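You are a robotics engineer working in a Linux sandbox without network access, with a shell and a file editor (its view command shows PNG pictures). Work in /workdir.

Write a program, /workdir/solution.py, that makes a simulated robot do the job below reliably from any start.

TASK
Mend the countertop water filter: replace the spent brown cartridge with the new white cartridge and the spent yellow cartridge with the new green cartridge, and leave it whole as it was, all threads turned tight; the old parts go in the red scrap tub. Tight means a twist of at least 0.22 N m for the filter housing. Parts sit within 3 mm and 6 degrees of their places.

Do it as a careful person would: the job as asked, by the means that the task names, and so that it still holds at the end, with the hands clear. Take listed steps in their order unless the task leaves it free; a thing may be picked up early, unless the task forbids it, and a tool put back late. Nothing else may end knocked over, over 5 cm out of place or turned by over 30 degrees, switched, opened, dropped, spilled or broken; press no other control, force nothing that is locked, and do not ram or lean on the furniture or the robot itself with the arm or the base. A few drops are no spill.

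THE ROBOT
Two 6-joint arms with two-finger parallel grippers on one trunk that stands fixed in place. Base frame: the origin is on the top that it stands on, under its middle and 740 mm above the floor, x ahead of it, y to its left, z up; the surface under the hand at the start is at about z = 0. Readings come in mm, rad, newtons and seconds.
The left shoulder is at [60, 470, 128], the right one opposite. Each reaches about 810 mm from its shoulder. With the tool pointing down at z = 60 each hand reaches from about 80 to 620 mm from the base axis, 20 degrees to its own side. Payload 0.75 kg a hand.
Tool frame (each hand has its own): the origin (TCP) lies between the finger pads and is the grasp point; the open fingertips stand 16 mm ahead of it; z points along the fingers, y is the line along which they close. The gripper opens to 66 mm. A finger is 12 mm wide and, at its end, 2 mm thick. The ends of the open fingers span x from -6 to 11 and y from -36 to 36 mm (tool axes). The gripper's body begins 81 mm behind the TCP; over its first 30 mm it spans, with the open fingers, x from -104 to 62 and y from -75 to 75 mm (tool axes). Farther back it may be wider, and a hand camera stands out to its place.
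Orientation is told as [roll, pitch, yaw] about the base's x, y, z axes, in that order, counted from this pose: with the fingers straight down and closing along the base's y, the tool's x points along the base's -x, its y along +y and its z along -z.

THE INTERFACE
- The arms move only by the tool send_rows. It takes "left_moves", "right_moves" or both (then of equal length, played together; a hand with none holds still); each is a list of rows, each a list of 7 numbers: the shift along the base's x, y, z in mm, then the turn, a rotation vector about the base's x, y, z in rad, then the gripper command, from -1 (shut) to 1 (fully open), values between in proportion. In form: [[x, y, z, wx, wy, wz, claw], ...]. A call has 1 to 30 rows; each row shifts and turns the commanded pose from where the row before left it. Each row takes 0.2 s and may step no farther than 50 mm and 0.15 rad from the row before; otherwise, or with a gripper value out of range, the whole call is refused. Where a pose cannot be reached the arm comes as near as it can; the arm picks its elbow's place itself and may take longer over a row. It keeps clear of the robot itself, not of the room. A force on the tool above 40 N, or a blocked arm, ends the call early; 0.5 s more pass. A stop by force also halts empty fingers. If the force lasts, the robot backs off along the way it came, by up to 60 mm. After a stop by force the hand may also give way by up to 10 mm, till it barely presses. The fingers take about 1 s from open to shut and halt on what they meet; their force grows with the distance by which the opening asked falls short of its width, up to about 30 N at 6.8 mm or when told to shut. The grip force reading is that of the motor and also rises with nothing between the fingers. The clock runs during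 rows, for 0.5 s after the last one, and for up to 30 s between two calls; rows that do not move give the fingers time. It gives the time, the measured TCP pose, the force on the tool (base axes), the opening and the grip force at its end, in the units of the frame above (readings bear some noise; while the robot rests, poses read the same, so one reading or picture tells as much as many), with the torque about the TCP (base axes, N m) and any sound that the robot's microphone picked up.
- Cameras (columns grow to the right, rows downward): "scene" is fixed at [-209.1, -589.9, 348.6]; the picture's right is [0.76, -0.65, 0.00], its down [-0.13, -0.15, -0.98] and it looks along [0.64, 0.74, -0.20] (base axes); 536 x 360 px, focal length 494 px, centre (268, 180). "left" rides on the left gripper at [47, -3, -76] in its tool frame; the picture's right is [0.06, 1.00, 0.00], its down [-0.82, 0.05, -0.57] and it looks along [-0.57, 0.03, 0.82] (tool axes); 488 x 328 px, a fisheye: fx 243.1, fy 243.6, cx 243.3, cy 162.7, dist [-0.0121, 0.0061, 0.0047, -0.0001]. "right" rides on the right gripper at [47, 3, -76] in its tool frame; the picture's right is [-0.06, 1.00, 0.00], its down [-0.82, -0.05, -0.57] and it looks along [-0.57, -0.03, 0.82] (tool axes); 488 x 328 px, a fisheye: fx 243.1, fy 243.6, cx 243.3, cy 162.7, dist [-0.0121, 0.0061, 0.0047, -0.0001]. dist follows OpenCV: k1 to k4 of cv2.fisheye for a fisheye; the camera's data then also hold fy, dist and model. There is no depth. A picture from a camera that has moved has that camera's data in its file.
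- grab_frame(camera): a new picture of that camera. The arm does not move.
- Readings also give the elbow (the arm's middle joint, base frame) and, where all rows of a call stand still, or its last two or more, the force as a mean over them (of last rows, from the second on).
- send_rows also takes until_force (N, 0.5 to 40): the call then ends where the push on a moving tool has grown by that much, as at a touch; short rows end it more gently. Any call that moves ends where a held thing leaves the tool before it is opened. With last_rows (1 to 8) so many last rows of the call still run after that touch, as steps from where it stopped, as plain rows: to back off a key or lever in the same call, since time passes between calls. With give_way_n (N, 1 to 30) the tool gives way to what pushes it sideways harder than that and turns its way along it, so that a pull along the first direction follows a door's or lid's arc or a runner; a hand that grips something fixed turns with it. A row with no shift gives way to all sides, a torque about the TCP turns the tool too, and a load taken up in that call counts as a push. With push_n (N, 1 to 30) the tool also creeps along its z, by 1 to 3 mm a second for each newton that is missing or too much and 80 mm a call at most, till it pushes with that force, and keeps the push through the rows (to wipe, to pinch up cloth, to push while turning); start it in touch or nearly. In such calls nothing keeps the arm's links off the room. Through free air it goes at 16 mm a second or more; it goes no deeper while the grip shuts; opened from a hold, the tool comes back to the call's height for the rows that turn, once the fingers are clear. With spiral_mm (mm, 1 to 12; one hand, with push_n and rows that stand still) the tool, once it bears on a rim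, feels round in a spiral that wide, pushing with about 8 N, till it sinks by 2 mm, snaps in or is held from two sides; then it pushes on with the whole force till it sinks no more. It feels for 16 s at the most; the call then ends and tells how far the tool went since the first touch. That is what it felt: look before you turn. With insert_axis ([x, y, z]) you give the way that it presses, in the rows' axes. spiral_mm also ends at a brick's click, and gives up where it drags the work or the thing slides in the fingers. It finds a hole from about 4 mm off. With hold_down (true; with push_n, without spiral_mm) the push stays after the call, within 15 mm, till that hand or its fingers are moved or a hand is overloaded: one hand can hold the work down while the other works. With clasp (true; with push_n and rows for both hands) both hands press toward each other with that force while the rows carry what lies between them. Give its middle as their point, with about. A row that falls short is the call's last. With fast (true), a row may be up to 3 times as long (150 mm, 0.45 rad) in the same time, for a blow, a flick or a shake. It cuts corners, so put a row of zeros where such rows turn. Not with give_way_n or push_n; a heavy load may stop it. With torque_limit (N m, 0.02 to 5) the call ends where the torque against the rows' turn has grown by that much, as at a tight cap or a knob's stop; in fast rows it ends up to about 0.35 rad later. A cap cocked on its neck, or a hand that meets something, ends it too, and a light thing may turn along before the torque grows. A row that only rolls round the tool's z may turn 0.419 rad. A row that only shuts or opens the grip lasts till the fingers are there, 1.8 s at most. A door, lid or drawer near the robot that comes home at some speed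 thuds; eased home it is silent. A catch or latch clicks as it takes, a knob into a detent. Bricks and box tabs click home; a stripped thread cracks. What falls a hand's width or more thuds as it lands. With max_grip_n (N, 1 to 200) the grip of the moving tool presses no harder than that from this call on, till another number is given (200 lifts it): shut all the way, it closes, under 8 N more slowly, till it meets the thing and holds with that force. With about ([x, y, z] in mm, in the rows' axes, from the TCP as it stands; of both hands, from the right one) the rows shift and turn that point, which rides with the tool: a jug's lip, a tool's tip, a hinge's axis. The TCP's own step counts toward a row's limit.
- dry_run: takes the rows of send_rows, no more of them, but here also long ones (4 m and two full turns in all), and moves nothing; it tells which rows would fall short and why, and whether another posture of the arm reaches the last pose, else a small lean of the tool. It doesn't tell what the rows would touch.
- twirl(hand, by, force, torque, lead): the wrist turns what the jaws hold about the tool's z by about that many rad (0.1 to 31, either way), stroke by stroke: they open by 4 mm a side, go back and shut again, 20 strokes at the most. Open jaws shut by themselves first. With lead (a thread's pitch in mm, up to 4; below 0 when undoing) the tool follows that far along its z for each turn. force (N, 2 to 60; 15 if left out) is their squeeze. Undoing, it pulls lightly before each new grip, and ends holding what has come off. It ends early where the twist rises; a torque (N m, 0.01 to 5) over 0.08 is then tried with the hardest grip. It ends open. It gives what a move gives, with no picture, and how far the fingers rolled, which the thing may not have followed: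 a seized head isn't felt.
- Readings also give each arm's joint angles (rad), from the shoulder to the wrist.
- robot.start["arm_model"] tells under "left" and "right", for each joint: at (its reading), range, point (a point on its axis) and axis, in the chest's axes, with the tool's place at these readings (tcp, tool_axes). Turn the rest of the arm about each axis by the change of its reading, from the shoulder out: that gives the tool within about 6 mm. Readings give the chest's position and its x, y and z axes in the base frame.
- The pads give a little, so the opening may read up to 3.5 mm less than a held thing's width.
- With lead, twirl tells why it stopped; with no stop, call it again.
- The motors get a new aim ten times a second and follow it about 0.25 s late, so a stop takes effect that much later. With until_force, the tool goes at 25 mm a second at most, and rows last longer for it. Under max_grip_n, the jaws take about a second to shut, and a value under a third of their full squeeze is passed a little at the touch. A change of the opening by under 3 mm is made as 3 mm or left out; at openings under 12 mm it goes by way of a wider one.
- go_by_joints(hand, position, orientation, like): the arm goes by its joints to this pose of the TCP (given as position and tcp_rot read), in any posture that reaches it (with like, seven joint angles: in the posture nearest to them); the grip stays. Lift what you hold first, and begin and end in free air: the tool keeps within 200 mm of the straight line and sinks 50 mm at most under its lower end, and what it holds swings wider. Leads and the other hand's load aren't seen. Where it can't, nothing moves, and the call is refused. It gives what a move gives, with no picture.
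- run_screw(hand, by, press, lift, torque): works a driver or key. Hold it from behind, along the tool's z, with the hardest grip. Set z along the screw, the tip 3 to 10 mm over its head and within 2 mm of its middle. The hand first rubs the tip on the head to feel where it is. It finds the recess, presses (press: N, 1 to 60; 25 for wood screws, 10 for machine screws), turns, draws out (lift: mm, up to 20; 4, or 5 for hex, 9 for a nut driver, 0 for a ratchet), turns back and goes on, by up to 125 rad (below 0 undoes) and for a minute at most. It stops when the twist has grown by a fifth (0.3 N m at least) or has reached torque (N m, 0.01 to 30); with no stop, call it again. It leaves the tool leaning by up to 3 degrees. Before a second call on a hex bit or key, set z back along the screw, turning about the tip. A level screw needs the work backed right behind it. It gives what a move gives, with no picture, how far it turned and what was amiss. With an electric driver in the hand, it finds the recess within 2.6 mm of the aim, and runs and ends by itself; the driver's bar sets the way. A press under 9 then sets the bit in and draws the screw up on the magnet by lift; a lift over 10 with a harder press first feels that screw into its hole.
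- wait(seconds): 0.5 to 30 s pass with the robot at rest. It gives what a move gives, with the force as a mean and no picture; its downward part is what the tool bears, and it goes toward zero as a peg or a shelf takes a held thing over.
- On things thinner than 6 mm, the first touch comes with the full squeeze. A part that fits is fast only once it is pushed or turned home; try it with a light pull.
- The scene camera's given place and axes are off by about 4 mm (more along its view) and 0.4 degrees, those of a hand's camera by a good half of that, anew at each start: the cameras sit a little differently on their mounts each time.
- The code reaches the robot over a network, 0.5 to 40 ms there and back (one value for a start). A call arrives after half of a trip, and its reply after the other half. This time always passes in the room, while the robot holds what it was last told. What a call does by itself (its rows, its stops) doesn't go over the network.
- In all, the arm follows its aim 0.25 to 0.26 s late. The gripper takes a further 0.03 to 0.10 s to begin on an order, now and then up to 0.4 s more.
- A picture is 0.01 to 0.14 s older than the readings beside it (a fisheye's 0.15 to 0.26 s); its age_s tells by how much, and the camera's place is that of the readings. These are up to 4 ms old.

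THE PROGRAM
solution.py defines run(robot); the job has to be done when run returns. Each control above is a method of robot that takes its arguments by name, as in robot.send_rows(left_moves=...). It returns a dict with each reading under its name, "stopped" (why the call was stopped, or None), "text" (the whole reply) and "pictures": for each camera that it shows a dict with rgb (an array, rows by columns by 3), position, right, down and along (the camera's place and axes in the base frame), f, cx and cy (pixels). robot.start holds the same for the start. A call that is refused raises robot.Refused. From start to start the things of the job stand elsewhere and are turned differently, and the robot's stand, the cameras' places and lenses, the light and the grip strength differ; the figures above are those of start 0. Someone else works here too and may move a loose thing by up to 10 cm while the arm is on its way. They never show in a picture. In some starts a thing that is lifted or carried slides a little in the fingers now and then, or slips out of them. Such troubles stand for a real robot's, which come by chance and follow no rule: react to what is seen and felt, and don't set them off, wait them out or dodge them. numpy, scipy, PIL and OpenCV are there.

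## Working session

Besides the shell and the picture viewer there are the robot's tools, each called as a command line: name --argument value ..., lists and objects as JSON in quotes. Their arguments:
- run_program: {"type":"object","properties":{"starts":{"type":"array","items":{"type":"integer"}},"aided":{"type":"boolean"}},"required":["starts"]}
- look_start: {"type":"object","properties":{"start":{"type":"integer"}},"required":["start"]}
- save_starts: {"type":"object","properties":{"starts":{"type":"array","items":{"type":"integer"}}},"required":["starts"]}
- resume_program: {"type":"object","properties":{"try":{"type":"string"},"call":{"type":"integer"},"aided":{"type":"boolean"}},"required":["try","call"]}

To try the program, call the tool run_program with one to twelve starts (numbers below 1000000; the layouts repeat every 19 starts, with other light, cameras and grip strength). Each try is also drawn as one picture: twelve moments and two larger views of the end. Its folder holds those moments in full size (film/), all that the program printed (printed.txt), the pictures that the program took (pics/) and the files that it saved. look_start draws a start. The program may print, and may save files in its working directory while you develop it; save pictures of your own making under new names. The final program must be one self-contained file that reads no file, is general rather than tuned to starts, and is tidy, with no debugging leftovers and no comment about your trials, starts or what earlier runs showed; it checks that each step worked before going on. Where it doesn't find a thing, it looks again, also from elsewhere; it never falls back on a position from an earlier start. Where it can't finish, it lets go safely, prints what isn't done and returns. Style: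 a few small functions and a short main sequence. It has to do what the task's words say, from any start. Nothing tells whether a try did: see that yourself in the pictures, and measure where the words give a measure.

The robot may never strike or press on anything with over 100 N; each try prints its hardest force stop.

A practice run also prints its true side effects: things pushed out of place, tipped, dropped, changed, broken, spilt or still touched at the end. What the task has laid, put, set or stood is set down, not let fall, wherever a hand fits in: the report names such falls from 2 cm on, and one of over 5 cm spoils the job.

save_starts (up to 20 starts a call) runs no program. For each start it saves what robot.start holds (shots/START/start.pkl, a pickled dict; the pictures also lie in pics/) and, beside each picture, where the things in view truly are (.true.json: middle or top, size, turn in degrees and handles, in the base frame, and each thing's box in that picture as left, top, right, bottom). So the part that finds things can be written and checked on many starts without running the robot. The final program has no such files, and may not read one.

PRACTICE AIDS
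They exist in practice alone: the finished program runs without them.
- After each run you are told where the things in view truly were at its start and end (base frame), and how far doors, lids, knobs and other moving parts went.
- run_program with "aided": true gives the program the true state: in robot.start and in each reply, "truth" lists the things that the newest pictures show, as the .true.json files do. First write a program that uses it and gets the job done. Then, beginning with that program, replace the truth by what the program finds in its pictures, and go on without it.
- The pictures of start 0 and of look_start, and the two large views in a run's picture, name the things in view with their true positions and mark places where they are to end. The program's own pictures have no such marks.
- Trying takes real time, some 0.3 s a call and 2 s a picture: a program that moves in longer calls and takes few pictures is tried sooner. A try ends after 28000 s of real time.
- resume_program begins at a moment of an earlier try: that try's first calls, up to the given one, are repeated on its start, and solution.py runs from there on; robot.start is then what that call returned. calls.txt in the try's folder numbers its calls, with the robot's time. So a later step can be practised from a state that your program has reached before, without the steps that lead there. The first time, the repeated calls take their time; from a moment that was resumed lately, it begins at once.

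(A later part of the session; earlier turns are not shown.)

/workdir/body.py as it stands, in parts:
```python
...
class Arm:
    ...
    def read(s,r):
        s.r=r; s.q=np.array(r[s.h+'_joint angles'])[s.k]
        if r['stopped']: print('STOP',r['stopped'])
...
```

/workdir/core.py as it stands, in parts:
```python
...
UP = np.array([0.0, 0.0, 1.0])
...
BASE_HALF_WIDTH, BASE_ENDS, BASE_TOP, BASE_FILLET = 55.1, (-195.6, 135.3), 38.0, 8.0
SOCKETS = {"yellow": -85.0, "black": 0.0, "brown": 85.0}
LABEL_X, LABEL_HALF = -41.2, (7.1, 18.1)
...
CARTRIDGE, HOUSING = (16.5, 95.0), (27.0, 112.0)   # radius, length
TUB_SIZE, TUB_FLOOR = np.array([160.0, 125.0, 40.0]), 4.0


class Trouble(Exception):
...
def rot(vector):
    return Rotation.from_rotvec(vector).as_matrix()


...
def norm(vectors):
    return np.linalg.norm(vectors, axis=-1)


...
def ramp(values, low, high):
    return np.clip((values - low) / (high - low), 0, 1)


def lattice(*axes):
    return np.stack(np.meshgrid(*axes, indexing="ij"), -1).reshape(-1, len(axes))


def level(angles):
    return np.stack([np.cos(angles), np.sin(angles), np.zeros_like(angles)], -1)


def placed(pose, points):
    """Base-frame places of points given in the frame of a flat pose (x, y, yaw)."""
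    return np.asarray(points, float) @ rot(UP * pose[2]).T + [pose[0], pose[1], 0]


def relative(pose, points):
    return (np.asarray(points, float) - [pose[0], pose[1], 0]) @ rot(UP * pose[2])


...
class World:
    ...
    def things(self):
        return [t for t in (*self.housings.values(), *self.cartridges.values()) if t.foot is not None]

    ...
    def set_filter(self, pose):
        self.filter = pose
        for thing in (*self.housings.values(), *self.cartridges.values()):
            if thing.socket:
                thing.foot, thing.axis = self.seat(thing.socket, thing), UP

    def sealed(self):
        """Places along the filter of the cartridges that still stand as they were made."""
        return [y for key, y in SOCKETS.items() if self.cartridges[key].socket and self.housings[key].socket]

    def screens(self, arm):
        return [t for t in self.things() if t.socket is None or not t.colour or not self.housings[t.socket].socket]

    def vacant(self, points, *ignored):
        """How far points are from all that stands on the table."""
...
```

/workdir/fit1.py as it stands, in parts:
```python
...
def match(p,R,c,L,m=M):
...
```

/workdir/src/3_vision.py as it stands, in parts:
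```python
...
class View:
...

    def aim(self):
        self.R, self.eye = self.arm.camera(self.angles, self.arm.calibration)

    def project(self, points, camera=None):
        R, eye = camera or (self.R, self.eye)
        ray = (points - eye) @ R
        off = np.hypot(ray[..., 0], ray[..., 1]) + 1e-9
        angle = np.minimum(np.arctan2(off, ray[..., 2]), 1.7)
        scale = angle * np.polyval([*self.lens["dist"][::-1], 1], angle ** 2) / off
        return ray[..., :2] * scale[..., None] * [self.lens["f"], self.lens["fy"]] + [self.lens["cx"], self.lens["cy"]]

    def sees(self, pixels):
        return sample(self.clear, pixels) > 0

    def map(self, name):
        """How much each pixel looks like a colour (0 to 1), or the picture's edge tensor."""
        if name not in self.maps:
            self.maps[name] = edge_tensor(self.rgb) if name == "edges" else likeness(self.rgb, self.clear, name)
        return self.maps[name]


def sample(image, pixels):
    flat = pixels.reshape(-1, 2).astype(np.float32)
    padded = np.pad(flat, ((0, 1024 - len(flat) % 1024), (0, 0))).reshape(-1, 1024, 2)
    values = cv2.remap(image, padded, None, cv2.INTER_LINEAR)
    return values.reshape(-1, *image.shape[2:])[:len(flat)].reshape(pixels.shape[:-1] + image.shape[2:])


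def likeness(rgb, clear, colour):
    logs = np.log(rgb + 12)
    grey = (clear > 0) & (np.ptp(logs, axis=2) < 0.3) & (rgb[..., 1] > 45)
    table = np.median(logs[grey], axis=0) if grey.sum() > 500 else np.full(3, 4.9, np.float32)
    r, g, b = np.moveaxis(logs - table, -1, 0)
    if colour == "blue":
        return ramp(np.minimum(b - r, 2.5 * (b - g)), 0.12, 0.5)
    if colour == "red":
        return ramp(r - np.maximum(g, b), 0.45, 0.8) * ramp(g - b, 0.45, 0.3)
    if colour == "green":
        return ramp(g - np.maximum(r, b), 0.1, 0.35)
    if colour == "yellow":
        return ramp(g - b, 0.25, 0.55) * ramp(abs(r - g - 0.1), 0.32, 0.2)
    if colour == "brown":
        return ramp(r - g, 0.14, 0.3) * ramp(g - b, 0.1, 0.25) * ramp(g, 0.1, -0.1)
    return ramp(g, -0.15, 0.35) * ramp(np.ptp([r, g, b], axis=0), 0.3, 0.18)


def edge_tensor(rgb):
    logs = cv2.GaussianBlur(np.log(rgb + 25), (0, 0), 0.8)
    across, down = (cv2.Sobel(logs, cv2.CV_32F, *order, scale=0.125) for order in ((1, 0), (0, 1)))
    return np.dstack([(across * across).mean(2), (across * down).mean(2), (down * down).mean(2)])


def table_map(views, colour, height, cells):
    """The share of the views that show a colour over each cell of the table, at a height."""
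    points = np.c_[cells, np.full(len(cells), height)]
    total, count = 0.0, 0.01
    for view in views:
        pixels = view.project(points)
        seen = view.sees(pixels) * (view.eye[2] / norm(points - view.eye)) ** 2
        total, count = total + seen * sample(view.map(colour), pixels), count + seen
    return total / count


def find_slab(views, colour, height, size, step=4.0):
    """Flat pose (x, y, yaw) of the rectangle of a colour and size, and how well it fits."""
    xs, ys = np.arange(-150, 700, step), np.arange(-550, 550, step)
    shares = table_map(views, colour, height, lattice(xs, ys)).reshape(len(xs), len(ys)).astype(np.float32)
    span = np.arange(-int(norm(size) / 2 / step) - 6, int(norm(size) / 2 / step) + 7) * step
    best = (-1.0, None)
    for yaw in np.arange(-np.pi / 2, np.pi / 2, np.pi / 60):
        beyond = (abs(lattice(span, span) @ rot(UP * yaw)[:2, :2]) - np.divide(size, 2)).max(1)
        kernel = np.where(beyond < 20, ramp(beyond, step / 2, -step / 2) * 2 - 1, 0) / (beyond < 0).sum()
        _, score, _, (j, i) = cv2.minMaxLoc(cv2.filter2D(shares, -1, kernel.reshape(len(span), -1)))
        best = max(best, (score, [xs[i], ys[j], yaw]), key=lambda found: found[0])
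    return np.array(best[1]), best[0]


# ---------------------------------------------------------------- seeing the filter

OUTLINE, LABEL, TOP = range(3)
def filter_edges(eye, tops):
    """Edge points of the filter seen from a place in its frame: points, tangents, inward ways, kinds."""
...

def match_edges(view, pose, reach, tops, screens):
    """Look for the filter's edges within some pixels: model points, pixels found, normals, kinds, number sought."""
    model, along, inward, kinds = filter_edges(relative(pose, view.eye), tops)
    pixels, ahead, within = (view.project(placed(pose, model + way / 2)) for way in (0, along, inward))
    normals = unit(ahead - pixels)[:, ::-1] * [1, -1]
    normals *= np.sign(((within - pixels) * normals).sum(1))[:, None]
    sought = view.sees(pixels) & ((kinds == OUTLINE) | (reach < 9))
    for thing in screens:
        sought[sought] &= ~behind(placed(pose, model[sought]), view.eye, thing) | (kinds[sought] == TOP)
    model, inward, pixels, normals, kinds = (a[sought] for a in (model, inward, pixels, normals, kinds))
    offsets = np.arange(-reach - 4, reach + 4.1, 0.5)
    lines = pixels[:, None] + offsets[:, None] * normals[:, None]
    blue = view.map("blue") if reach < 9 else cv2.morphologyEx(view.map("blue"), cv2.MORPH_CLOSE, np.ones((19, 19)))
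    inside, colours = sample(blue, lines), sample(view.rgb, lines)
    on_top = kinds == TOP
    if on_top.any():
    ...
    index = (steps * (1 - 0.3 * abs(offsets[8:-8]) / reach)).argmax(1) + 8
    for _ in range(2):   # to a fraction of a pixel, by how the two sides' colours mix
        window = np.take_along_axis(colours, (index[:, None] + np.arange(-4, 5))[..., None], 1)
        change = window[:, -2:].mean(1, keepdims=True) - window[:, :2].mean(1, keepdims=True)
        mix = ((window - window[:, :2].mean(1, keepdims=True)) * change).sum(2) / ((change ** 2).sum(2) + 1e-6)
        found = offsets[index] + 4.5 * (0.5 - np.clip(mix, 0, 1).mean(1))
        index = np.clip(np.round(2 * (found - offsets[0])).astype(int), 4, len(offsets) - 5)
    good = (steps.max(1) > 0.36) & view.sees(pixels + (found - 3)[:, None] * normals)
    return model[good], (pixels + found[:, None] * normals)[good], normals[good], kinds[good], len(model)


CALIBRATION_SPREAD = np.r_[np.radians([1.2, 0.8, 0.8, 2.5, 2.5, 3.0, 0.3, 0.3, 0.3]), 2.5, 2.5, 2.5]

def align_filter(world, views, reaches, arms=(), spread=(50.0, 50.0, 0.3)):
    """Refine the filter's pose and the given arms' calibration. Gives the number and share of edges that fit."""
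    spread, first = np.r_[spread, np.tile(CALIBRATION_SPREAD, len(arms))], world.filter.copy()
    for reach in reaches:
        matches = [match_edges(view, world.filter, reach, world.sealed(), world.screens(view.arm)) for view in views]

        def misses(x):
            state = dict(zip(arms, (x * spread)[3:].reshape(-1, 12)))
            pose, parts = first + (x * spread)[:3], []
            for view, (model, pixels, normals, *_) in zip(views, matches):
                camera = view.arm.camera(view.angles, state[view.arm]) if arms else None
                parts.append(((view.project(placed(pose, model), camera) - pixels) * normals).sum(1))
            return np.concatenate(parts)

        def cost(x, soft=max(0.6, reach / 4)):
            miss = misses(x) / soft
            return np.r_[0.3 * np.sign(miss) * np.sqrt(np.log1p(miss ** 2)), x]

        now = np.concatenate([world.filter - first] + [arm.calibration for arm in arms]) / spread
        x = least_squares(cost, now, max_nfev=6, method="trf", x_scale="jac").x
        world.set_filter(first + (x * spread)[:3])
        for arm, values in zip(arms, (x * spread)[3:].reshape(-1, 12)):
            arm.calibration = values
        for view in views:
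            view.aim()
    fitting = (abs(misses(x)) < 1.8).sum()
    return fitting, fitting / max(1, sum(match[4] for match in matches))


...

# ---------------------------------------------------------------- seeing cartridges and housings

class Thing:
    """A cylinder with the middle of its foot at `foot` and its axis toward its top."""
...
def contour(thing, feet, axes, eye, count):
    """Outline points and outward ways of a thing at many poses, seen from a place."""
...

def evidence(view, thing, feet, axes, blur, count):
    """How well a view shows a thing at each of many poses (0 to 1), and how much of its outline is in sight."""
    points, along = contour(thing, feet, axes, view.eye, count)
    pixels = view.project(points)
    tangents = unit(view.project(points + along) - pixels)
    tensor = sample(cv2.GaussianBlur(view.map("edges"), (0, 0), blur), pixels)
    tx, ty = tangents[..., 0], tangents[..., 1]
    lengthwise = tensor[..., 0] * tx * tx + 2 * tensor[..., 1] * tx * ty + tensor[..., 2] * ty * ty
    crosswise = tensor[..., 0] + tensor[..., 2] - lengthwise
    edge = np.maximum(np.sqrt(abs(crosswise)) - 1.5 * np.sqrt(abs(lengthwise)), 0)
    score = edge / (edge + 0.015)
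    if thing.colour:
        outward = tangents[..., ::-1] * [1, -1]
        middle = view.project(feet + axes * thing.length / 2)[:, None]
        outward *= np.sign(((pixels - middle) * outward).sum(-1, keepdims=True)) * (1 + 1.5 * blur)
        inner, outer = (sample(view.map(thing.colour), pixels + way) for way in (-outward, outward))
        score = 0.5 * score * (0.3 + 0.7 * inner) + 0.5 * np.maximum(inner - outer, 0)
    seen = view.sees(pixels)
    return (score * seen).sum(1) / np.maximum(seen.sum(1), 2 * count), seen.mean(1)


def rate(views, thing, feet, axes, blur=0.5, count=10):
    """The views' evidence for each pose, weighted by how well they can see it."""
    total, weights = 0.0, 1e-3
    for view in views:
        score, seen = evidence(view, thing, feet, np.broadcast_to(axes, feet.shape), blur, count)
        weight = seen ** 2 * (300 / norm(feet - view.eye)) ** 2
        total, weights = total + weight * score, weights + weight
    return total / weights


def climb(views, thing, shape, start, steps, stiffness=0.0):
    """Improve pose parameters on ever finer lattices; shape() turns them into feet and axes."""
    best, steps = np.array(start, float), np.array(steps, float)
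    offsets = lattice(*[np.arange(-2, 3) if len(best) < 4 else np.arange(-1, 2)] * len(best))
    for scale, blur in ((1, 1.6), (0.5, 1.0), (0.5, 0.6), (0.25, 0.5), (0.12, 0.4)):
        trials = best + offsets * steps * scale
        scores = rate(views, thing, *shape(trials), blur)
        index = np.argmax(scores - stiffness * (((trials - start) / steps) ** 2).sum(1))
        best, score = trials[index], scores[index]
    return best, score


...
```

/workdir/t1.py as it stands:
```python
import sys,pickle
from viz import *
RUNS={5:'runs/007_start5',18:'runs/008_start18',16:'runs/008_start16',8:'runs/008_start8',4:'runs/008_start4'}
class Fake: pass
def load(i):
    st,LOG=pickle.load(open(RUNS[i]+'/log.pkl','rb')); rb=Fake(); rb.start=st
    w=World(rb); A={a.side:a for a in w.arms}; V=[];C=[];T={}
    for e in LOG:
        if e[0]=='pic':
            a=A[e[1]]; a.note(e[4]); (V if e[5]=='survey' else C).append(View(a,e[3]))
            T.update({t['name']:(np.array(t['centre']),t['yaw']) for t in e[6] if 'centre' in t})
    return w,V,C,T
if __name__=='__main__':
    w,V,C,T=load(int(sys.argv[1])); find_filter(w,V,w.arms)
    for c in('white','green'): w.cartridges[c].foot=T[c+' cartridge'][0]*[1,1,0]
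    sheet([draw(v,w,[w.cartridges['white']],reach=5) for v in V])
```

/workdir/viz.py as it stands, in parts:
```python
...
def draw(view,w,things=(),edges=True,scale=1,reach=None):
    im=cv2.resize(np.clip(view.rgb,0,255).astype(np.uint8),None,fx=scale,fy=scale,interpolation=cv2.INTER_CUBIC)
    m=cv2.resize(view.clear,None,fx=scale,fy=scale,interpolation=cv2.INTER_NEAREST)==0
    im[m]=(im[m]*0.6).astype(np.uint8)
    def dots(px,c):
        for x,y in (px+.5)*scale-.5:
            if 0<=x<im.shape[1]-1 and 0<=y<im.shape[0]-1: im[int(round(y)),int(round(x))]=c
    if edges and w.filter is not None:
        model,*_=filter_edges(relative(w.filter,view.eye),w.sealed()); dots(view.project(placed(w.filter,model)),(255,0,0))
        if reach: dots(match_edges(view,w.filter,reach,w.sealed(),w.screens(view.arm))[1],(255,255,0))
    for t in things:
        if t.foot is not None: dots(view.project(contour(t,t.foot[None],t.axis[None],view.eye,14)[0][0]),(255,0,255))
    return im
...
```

View /workdir/v/m.png

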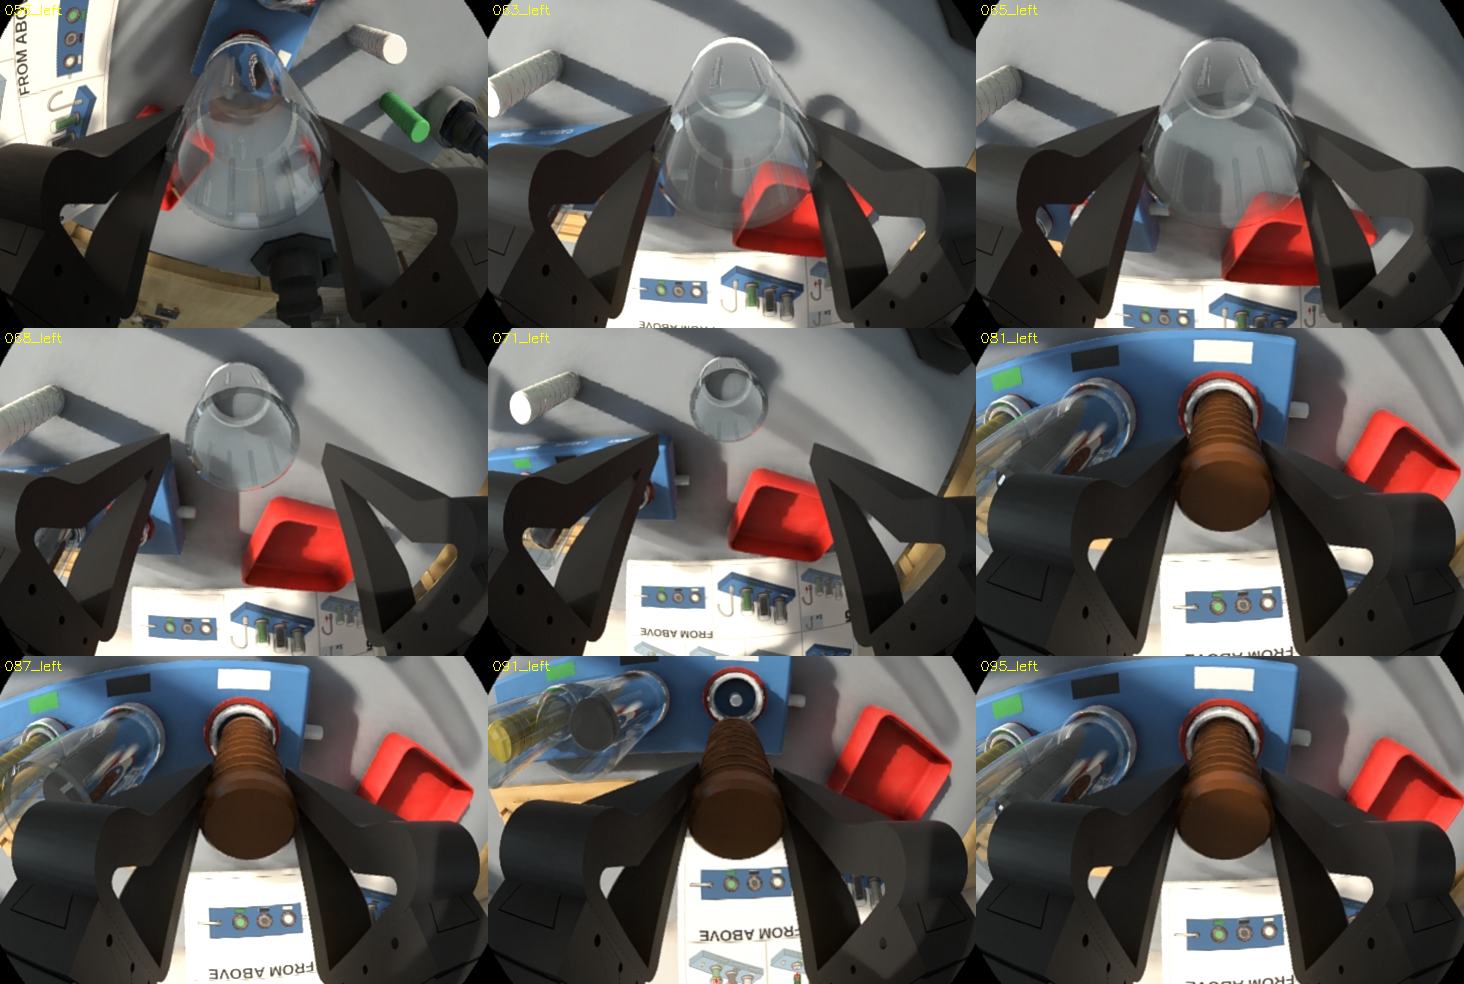

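```bash
cd /workdir && python3 - <<'E'
s=open('src/3_vision.py').read()
a=s.index('def table_map'); b=s.index('# ---------------------------------------------------------------- seeing the filter')
s=s[:a]+'''def table_map(views, colour, height, cells):
    """Over each cell of the table, at a height: 1 if the views show a colour, -1 if not, 0 if it is unseen."""
    points = np.c_[cells, np.full(len(cells), height)]
    total, count = 0.0, 0.01
    for view in views:
        pixels = view.project(points)
        seen = view.sees(pixels) * (view.eye[2] / norm(points - view.eye)) ** 2
        total, count = total + seen * (2 * sample(view.map(colour), pixels) - 1), count + seen
    return total / count


def find_slab(views, colour, height, size, step=4.0):
    """Flat pose (x, y, yaw) of the rectangle of a colour and size, and how well it fits (up to 1)."""
    xs, ys = np.arange(-150, 700, step), np.arange(-550, 550, step)
    shown = table_map(views, colour, height, lattice(xs, ys)).reshape(len(xs), len(ys)).astype(np.float32)
    shown = np.maximum(shown, 0.3 * shown)
    span = np.arange(-int(norm(size) / 2 / step) - 6, int(norm(size) / 2 / step) + 7) * step
    best = (-1.0, None)
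    for yaw in np.arange(-np.pi / 2, np.pi / 2, np.pi / 60):
        beyond = (abs(lattice(span, span) @ rot(UP * yaw)[:2, :2]) - np.divide(size, 2)).max(1)
        kernel = np.where(beyond < 20, ramp(beyond, step / 2, -step / 2) * 2 - 1, 0) / (beyond < 20).sum()
        _, score, _, (j, i) = cv2.minMaxLoc(cv2.filter2D(shown, -1, kernel.reshape(len(span), -1)))
        best = max(best, (score, [xs[i], ys[j], yaw]), key=lambda found: found[0])
    return np.array(best[1]), best[0]


'''+s[b:]
a=s.index('def align_filter'); b=s.index('# ---------------------------------------------------------------- seeing cartridges')
s=s[:a]+'''def adjust(world, views, matches, arms, soft):
    """Fit the filter's pose and the given arms' calibration to matched edges; gives the misses in pixels."""
    spread, first = np.r_[50.0, 50.0, 0.3, np.tile(CALIBRATION_SPREAD, len(arms))], world.filter.copy()

    def misses(x):
        state, parts = dict(zip(arms, (x * spread)[3:].reshape(-1, 12))), []
        for view, (model, pixels, normals, _) in zip(views, matches):
            camera = view.arm.camera(view.angles, state[view.arm]) if arms else None
            parts.append(((view.project(placed(first + (x * spread)[:3], model), camera) - pixels) * normals).sum(1))
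        return np.concatenate(parts)

    def cost(x):
        miss = misses(x) / soft
        return np.r_[0.3 * np.sign(miss) * np.sqrt(np.log1p(miss ** 2)), x]

    x = np.concatenate([np.zeros(3)] + [arm.calibration for arm in arms]) / spread
    x = least_squares(cost, x, max_nfev=8, x_scale="jac").x
    world.set_filter(first + (x * spread)[:3])
    for arm, values in zip(arms, (x * spread)[3:].reshape(-1, 12)):
        arm.calibration = values
    for view in views:
        view.aim()
    return misses(x)


def align_filter(world, views, reaches, arms=()):
    """Refine the filter's pose and the given arms' calibration. True if most of its edges fit."""
    for reach in reaches:
        matches = [match_edges(world, view, reach) for view in views]
        fitting = (abs(adjust(world, views, matches, arms, max(0.6, reach / 4))) < 1.8).sum()
    world.fit = fitting, fitting / max(1, sum(match[3] for match in matches))
    return fitting > max(50, 0.6 * sum(match[3] for match in matches))


def find_filter(world, views, arms=()):
    """Find the filter anywhere in the views; with arms, calibrate them on it."""
    middle = np.mean(BASE_ENDS)
    slab, _ = find_slab(views, "blue", BASE_TOP, (2 * BASE_HALF_WIDTH, np.ptp(BASE_ENDS)))
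    world.set_filter(np.r_[placed(slab, [0, -middle, 0])[:2], slab[2]])
    align_filter(world, views, (24, 16, 10), arms)
    turned = np.r_[placed(world.filter, [0, 2 * middle, 0])[:2], world.filter[2] + np.pi]
    label = [LABEL_X, SOCKETS["yellow"], 0] + lattice([-5, 0, 5], [-12, 0, 12], [0])
    world.set_filter(max(world.filter, turned, key=lambda pose: (
        table_map(views, "green", BASE_TOP, placed(pose, label)[:, :2]).clip(0).mean() + 0.1 * np.cos(pose[2]))))
    return align_filter(world, views, (8, 5, 3), arms)


def calibrate(world, views):
    """Calibrate each arm on the filter by itself, then bring the two to agree."""
    matches = []
    for arm in world.arms:
        own = [view for view in views if view.arm is arm]
        find_filter(world, own, [arm])
        matches += [match_edges(world, view, 3) for view in own]
    adjust(world, views, matches, world.arms, 30.0)
    return align_filter(world, views, (8, 5, 3), world.arms)


'''+s[b:]
s=s.replace('''def match_edges(view, pose, reach, tops, screens):
    """Look for the filter's edges within some pixels: model points, pixels found, normals, kinds, number sought."""
    model, along, inward, kinds = filter_edges(relative(pose, view.eye), tops)
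''','''def match_edges(world, view, reach):
    """Look for the filter's edges within some pixels: model points, pixels found, normals, number sought."""
    pose = world.filter
    model, along, inward, kinds = filter_edges(relative(pose, view.eye), world.sealed())
''')
s=s.replace("for thing in screens:","for thing in world.screens():")
s=s.replace("normals[good], kinds[good], len(model)","normals[good], len(model)")
s=s.replace("    return ramp(g, -0.15, 0.35) * ramp(np.ptp([r, g, b], axis=0), 0.3, 0.18)","    return ramp(6 * (r - b) + 1.2 * g, -0.3, 1.3) * ramp(np.ptp([r, g, b], axis=0), 0.42, 0.3)")
a=s.index('def climb')
s=s[:a]+'''def climb(views, thing, shape, start, spread, stiffness=0.0):
    """Narrow a cloud of pose parameters down to the best; shape() turns them into feet and axes."""
    random, best, scatter = np.random.default_rng(0), np.array(start, float), np.diag(np.square(spread))
    for blur in (2.5, 2.0, 1.5, 1.0, 0.7, 0.5, 0.5):
        trials = random.multivariate_normal(best, scatter, 20 * len(best) ** 2)
        scores = rate(views, thing, *shape(trials), blur) - stiffness * (((trials - start) / spread) ** 2).sum(1)
        elite = trials[np.argsort(-scores)[:len(trials) // 8]]
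        best, scatter = elite.mean(0), 1.5 * np.cov(elite.T) + np.diag(np.square(spread)) / 900
    feet, axes = shape(best[None])
    return rate(views, thing, feet, axes)[0], feet[0], axes[0]


def peaks(places, scores, count, apart=25.0):
    """Indices of the best scores at places that lie apart."""
    scores, found = scores.copy(), []
    while len(found) < count and scores.max(initial=0) > 0:
        found.append(scores.argmax())
        scores[norm(places - places[found[-1]]) < apart] = 0
    return found


def find_thing(world, views, thing, middle, radius, lying=False):
    """Best pose of a thing that stands or lies near a place: score, foot, axis."""
    def shape(x):
        axes = level(x[:, 2]) if lying else np.tile(UP, (len(x), 1))
        ground = np.c_[x[:, :2], world.floor(x[:, :2])]
        return ground + lying * (UP * thing.radius - axes * thing.length / 2), axes

    step = 7.0 if lying or radius > 40 else 3.0
    span = np.arange(-(radius // step), radius // step + 1) * step
    places = lattice(span, span) + middle[:2]
    room = world.vacant(np.c_[places, np.full(len(places), 30)], thing)
    trials = places[(room > thing.radius - 12) & (places[:, 0] > TABLE_EDGE)]
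    if lying:
        trials = np.c_[np.repeat(trials, 16, 0), np.tile(np.arange(16) * np.pi / 16, len(trials))]
    found = [(0.0, thing.foot, thing.axis)]
    if len(trials):
        scores = np.concatenate([rate(views, thing, *shape(part), 2.5, 4)
                                 for part in np.array_split(trials, len(trials) // 5000 + 1)])
        found += [climb(views, thing, shape, trials[index], (3.0, 3.0, 0.1)[:2 + lying])
                  for index in peaks(trials[:, :2], scores, 4)]
    return max(found, key=lambda one: one[0])


def measure_hold(view, thing):
    """Refine how a held thing sits between the fingers."""
    (R, p), (foot, axis) = view.arm.pose(), thing.in_hand
    pivot = foot - axis * (foot @ axis)

    def shape(x):
        axes = rot(np.c_[x[:, 3:], np.zeros(len(x))]) @ axis
        feet = pivot + np.outer(x[:, 0], np.cross([0, 1, 0], axis)) + np.outer(x[:, 1], [0, 1, 0])
        return (feet + axes * (foot @ axis + x[:, 2:3])) @ R.T + p, axes @ R.T

    score, thing.foot, thing.axis = climb([view], thing, shape, np.zeros(5), (1.5, 0.8, 3.5, 0.008, 0.035), 0.004)
    thing.in_hand = (thing.foot - p) @ R, thing.axis @ R
    return score


'''
s=s.replace('''    def aim(self):''','''    def hide(self, thing):
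        outline = self.project(contour(thing, thing.foot[None], thing.axis[None], self.eye, 8)[0][0])
        outline = (outline[:, None] + lattice([-4, 4], [-4, 4])).reshape(-1, 2)
        cv2.fillConvexPoly(self.clear, cv2.convexHull(outline.astype(np.int32)), 0)

    def aim(self):''')
s=s.replace('''    def map(self, name):
        """How much each pixel looks like a colour (0 to 1), or the picture's edge tensor."""
        if name not in self.maps:
            self.maps[name] = edge_tensor(self.rgb) if name == "edges" else likeness(self.rgb, self.clear, name)
        return self.maps[name]
''','''    def map(self, name, blur=0.0):
        """How much each pixel looks like a colour (0 to 1), or the picture's edge tensor."""
        if (name, blur) not in self.maps:
            if blur:
                image = cv2.GaussianBlur(self.map(name), (0, 0), blur)
            else:
                image = edge_tensor(self.rgb) if name == "edges" else likeness(self.rgb, self.clear, name)
            self.maps[name, blur] = image
        return self.maps[name, blur]
''')
s=s.replace('''sample(cv2.GaussianBlur(view.map("edges"), (0, 0), blur), pixels)''','''sample(view.map("edges", blur), pixels)''')
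s=s.replace('''evidence(view, thing, feet, np.broadcast_to(axes, feet.shape), blur, count)''','''evidence(view, thing, feet, axes, blur, count)''')
open('src/3_vision.py','w').write(s)

s=open('src/4_world.py').read()
s=s.replace('''    def screens(self, arm):
        return [t for t in self.things() if t.socket is None or not t.colour or not self.housings[t.socket].socket]
''','''    def screens(self):
        return [t for t in self.things() if t.in_hand is None and not (t.colour and t.socket
                                                                       and self.housings[t.socket].socket)]

    def in_tub(self, places):
        local = relative(self.tub, np.c_[places, np.zeros(len(places))])
        return (abs(local[:, :2]) < TUB_SIZE[:2] / 2).all(1)

    def floor(self, places):
        return self.in_tub(places) * TUB_FLOOR
''')
open('src/4_world.py','w').write(s)
s=open('src/1_head.py').read()
s=s.replace("TUB_SIZE, TUB_FLOOR = np.array([160.0, 125.0, 40.0]), 4.0\n","TUB_SIZE, TUB_FLOOR = np.array([160.0, 125.0, 40.0]), 4.0\nTABLE_EDGE = -70.0\n")
open('src/1_head.py','w').write(s)
E
cat src/[1-4]*.py > core.py
sed -i 's/match_edges(view,w.filter,reach,w.sealed(),w.screens(view.arm))/match_edges(w,view,reach)/' viz.py
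cat > t_survey.py <<'E'
from t1 import *
import time
np.set_printoptions(precision=1,suppress=True,linewidth=200)
for i in RUNS:
    w,V,C,T=load(i)
    t=time.time(); ok=calibrate(w,V); t1=time.time()-t
    print(i,ok,f'{t1:.1f}s',w.filter[:2]-T['black cartridge'][0][:2],np.degrees(w.filter[2]).round(2),[np.degrees(a.calibration[:6]) for a in w.arms],'%d/%.2f'%w.fit)
    t=time.time(); tub,s=find_slab(V,'red',37,TUB_SIZE[:2]); w.tub=tub; print('   tub',f'{time.time()-t:.1f}s',tub[:2]-T['red scrap tub'][0][:2],round((np.degrees(tub[2])-T['red scrap tub'][1])%180),round(s,2))
    for c in('white','green'):
        t=time.time(); th=w.cartridges[c]; s,f,_=find_thing(w,V,th,np.array([220,0,0]),400); print('   ',c,f'{time.time()-t:.1f}s',f[:2]-T[c+' cartridge'][0][:2],round(s,2),end='')
        th.foot=f; th2=Thing('x',CARTRIDGE,colour=c); s,f,_=find_thing(w,V,th2,np.array([220,0,0]),400); print('  second',round(s,2),f)
    f0=w.filter.copy()
    for a in w.arms:
        o=[]
        for v in [v for v in C if v.arm is a][1:8:2]:
            v.aim(); w.set_filter(f0); align_filter(w,[v],(12,8,5,3)); o.append('%d/%.2f'%w.fit+str((w.filter[:2]-f0[:2]).round(1)))
        print('   cal',a.side,o)
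E
time python3 t_survey.py
```

```text
5 True 3.2s [ 2.5 -0.4] 1.14 [array([ 1.1, -0.1, -0.4,  0.4, -1. , -2. ]), array([ 0.2,  0.7,  0.2, -3. , -1.4,  0.5])] 1679/0.96
   tub 0.4s [-2.  0.] 1 0.68
    white 2.0s [ 1.6 -2. ] 0.49  second 0.21 [483.8 325.    0. ]
    green 1.4s [ 3.7 -1.7] 0.85  second 0.25 [ 200.  -153.3    0. ]
   cal left ['173/0.78[-5.6 -4.5]', '179/0.80[-5.8 -4.2]', '136/0.79[-7.1 -3.5]', '202/0.80[-5.5 -5.5]']
   cal right ['138/0.84[ 2.1 -4.4]', '147/0.88[ 2.1 -4.6]', '113/0.93[ 2.1 -4.5]', '166/0.93[ 2.1 -4.1]']
18 True 2.9s [-4.1 -2.1] -0.33 [array([ 0. ,  0.1,  0. , -0.3,  0.4, -1.1]), array([ 0.7, -0.3, -0.2, -0.8, -0.2, -3.7])] 1524/0.92
   tub 0.4s [-4. -1.] 178 0.63
    white 1.5s [-5.  -0.7] 0.26  second 0.23 [ 524.1 -157.     0. ]
    green 1.1s [-4.5 -1.3] 0.89  second 0.21 [162.2 -53.3   0. ]
   cal left ['183/0.89[0.9 2.1]', '190/0.88[0.8 2.3]', '118/0.91[0.6 2.8]', '218/0.93[0.3 2. ]']
   cal right ['192/0.83[1.8 1.9]', '199/0.87[1.7 2.2]', '111/0.86[1.8 2.6]', '231/0.86[0.9 2.9]']
16 True 2.6s [ 3.3 -0.3] 0.78 [array([ 1.1,  0. , -0.3, -0.9, -1.5, -0.6]), array([-0.7,  0.2, -0.3,  2.2, -0.9,  3.9])] 1433/0.92
   tub 0.4s [0. 1.] 179 0.66
    white 1.6s [-1.4 -3.1] 0.31  second 0.2 [ 419.7 -106.3    0. ]
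    green 1.3s [2.3 1.2] 0.87  second 0.21 [315.9  56.7   0. ]
   cal left ['194/0.89[-3.7  0.2]', '199/0.88[-3.1  1.1]', '118/0.82[-3.3  1.3]', '216/0.87[-2.6  0.4]']
   cal right ['213/0.89[-0.2  1. ]', '208/0.89[-0.5  1. ]', '154/0.96[-0.5  2.1]', '255/0.95[1.  1.7]']
8 True 3.2s [-5.7  3.4] -0.79 [array([ 1.3, -0.1, -0.3, -3.3,  1.1, -2.5]), array([-0.4, -0.1, -0.5,  1.1,  2.7,  1.4])] 1380/0.92
   tub 0.4s [-3.  3.] 0 0.64
    white 1.8s [-6.1  7. ] 0.27  second 0.17 [404.8  53.7   0. ]
    green 1.3s [-1.7  6.5] 0.8  second 0.38 [122.8 320.4   0. ]
   cal left ['152/0.85[-0.   0.6]', '164/0.87[1.  0.4]', '127/0.91[1.1 0.5]', '202/0.95[-0.2  0.7]']
   cal right ['204/0.81[-0.9 -0.4]', '208/0.86[-1.1  0.5]', '115/0.83[-2.1 -0.5]', '258/0.94[-2.1 -0.7]']
4 True 3.1s [-7.1 -2.5] -1.96 [array([ 0.6,  0. , -0.4, -2.4, -0.5,  0.3]), array([ 0.1,  0.3, -0.2,  0.1,  2.8,  1.9])] 1431/0.93
   tub 0.4s [-1. -2.] 179 0.64
    white 1.7s [-8.7  2.1] 0.45  second 0.19 [508.1 -36.6   0. ]
    green 1.4s [-5.5  1.6] 0.85  second 0.29 [152.  14.   0.]
   cal left ['168/0.91[5.7 5.7]', '165/0.83[5.5 5.2]', '121/0.86[5.2 4.5]', '204/0.91[5.2 6.1]']
   cal right ['210/0.90[-0.2  3.3]', '209/0.90[-0.9  3.4]', '117/0.91[-1.9  2.7]', '249/0.94[-1.5  3.1]']
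real	0m48.353s
user	0m56.188s
sys	0m1.256s
```

```bash
cd /workdir && python3 - <<'E'
s=open('src/3_vision.py').read()
s=s.replace('''        inner, outer = (sample(view.map(thing.colour), pixels + way) for way in (-outward, outward))
        score = 0.5 * score * (0.3 + 0.7 * inner) + 0.5 * np.maximum(inner - outer, 0)
''','''        inner, outer = (sample(view.map(thing.colour, blur), pixels + way) for way in (-outward, outward))
        contrast = (inner - outer) / (abs(inner - outer) + 0.15)
        score = 0.4 * score * ramp(inner, 0, 0.5) + 0.6 * contrast
''')
open('src/3_vision.py','w').write(s)
E
cat src/[1-4]*.py > core.py; python3 t_survey.py | grep -E 'white|green'
```

```text
    white 1.9s [ 1.3 -2.1] 0.67  second 0.27 [481.6 326.5   0. ]
    green 1.4s [ 3.8 -1.9] 0.81  second 0.24 [ 196.1 -153.1    0. ]
    white 1.7s [-5.3 -0.7] 0.5  second 0.32 [ 525.1 -156.9    0. ]
    green 1.4s [-4.4 -1.4] 0.86  second 0.24 [161.2 -54.2   0. ]
    white 1.8s [-1.2 -3.1] 0.57  second 0.27 [532.3 -42.9   0. ]
    green 1.4s [2.2 1.4] 0.83  second 0.19 [298.7  74.4   0. ]
    white 1.8s [-7.2  7.6] 0.47  second 0.25 [406.4 197.    0. ]
    green 1.4s [-2.1  6.7] 0.83  second 0.52 [123.6 318.2   0. ]
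    white 1.7s [-8.7  2. ] 0.59  second 0.29 [521.6 186.3   0. ]
    green 1.4s [-5.5  1.9] 0.83  second 0.3 [151.   17.4   0. ]
```

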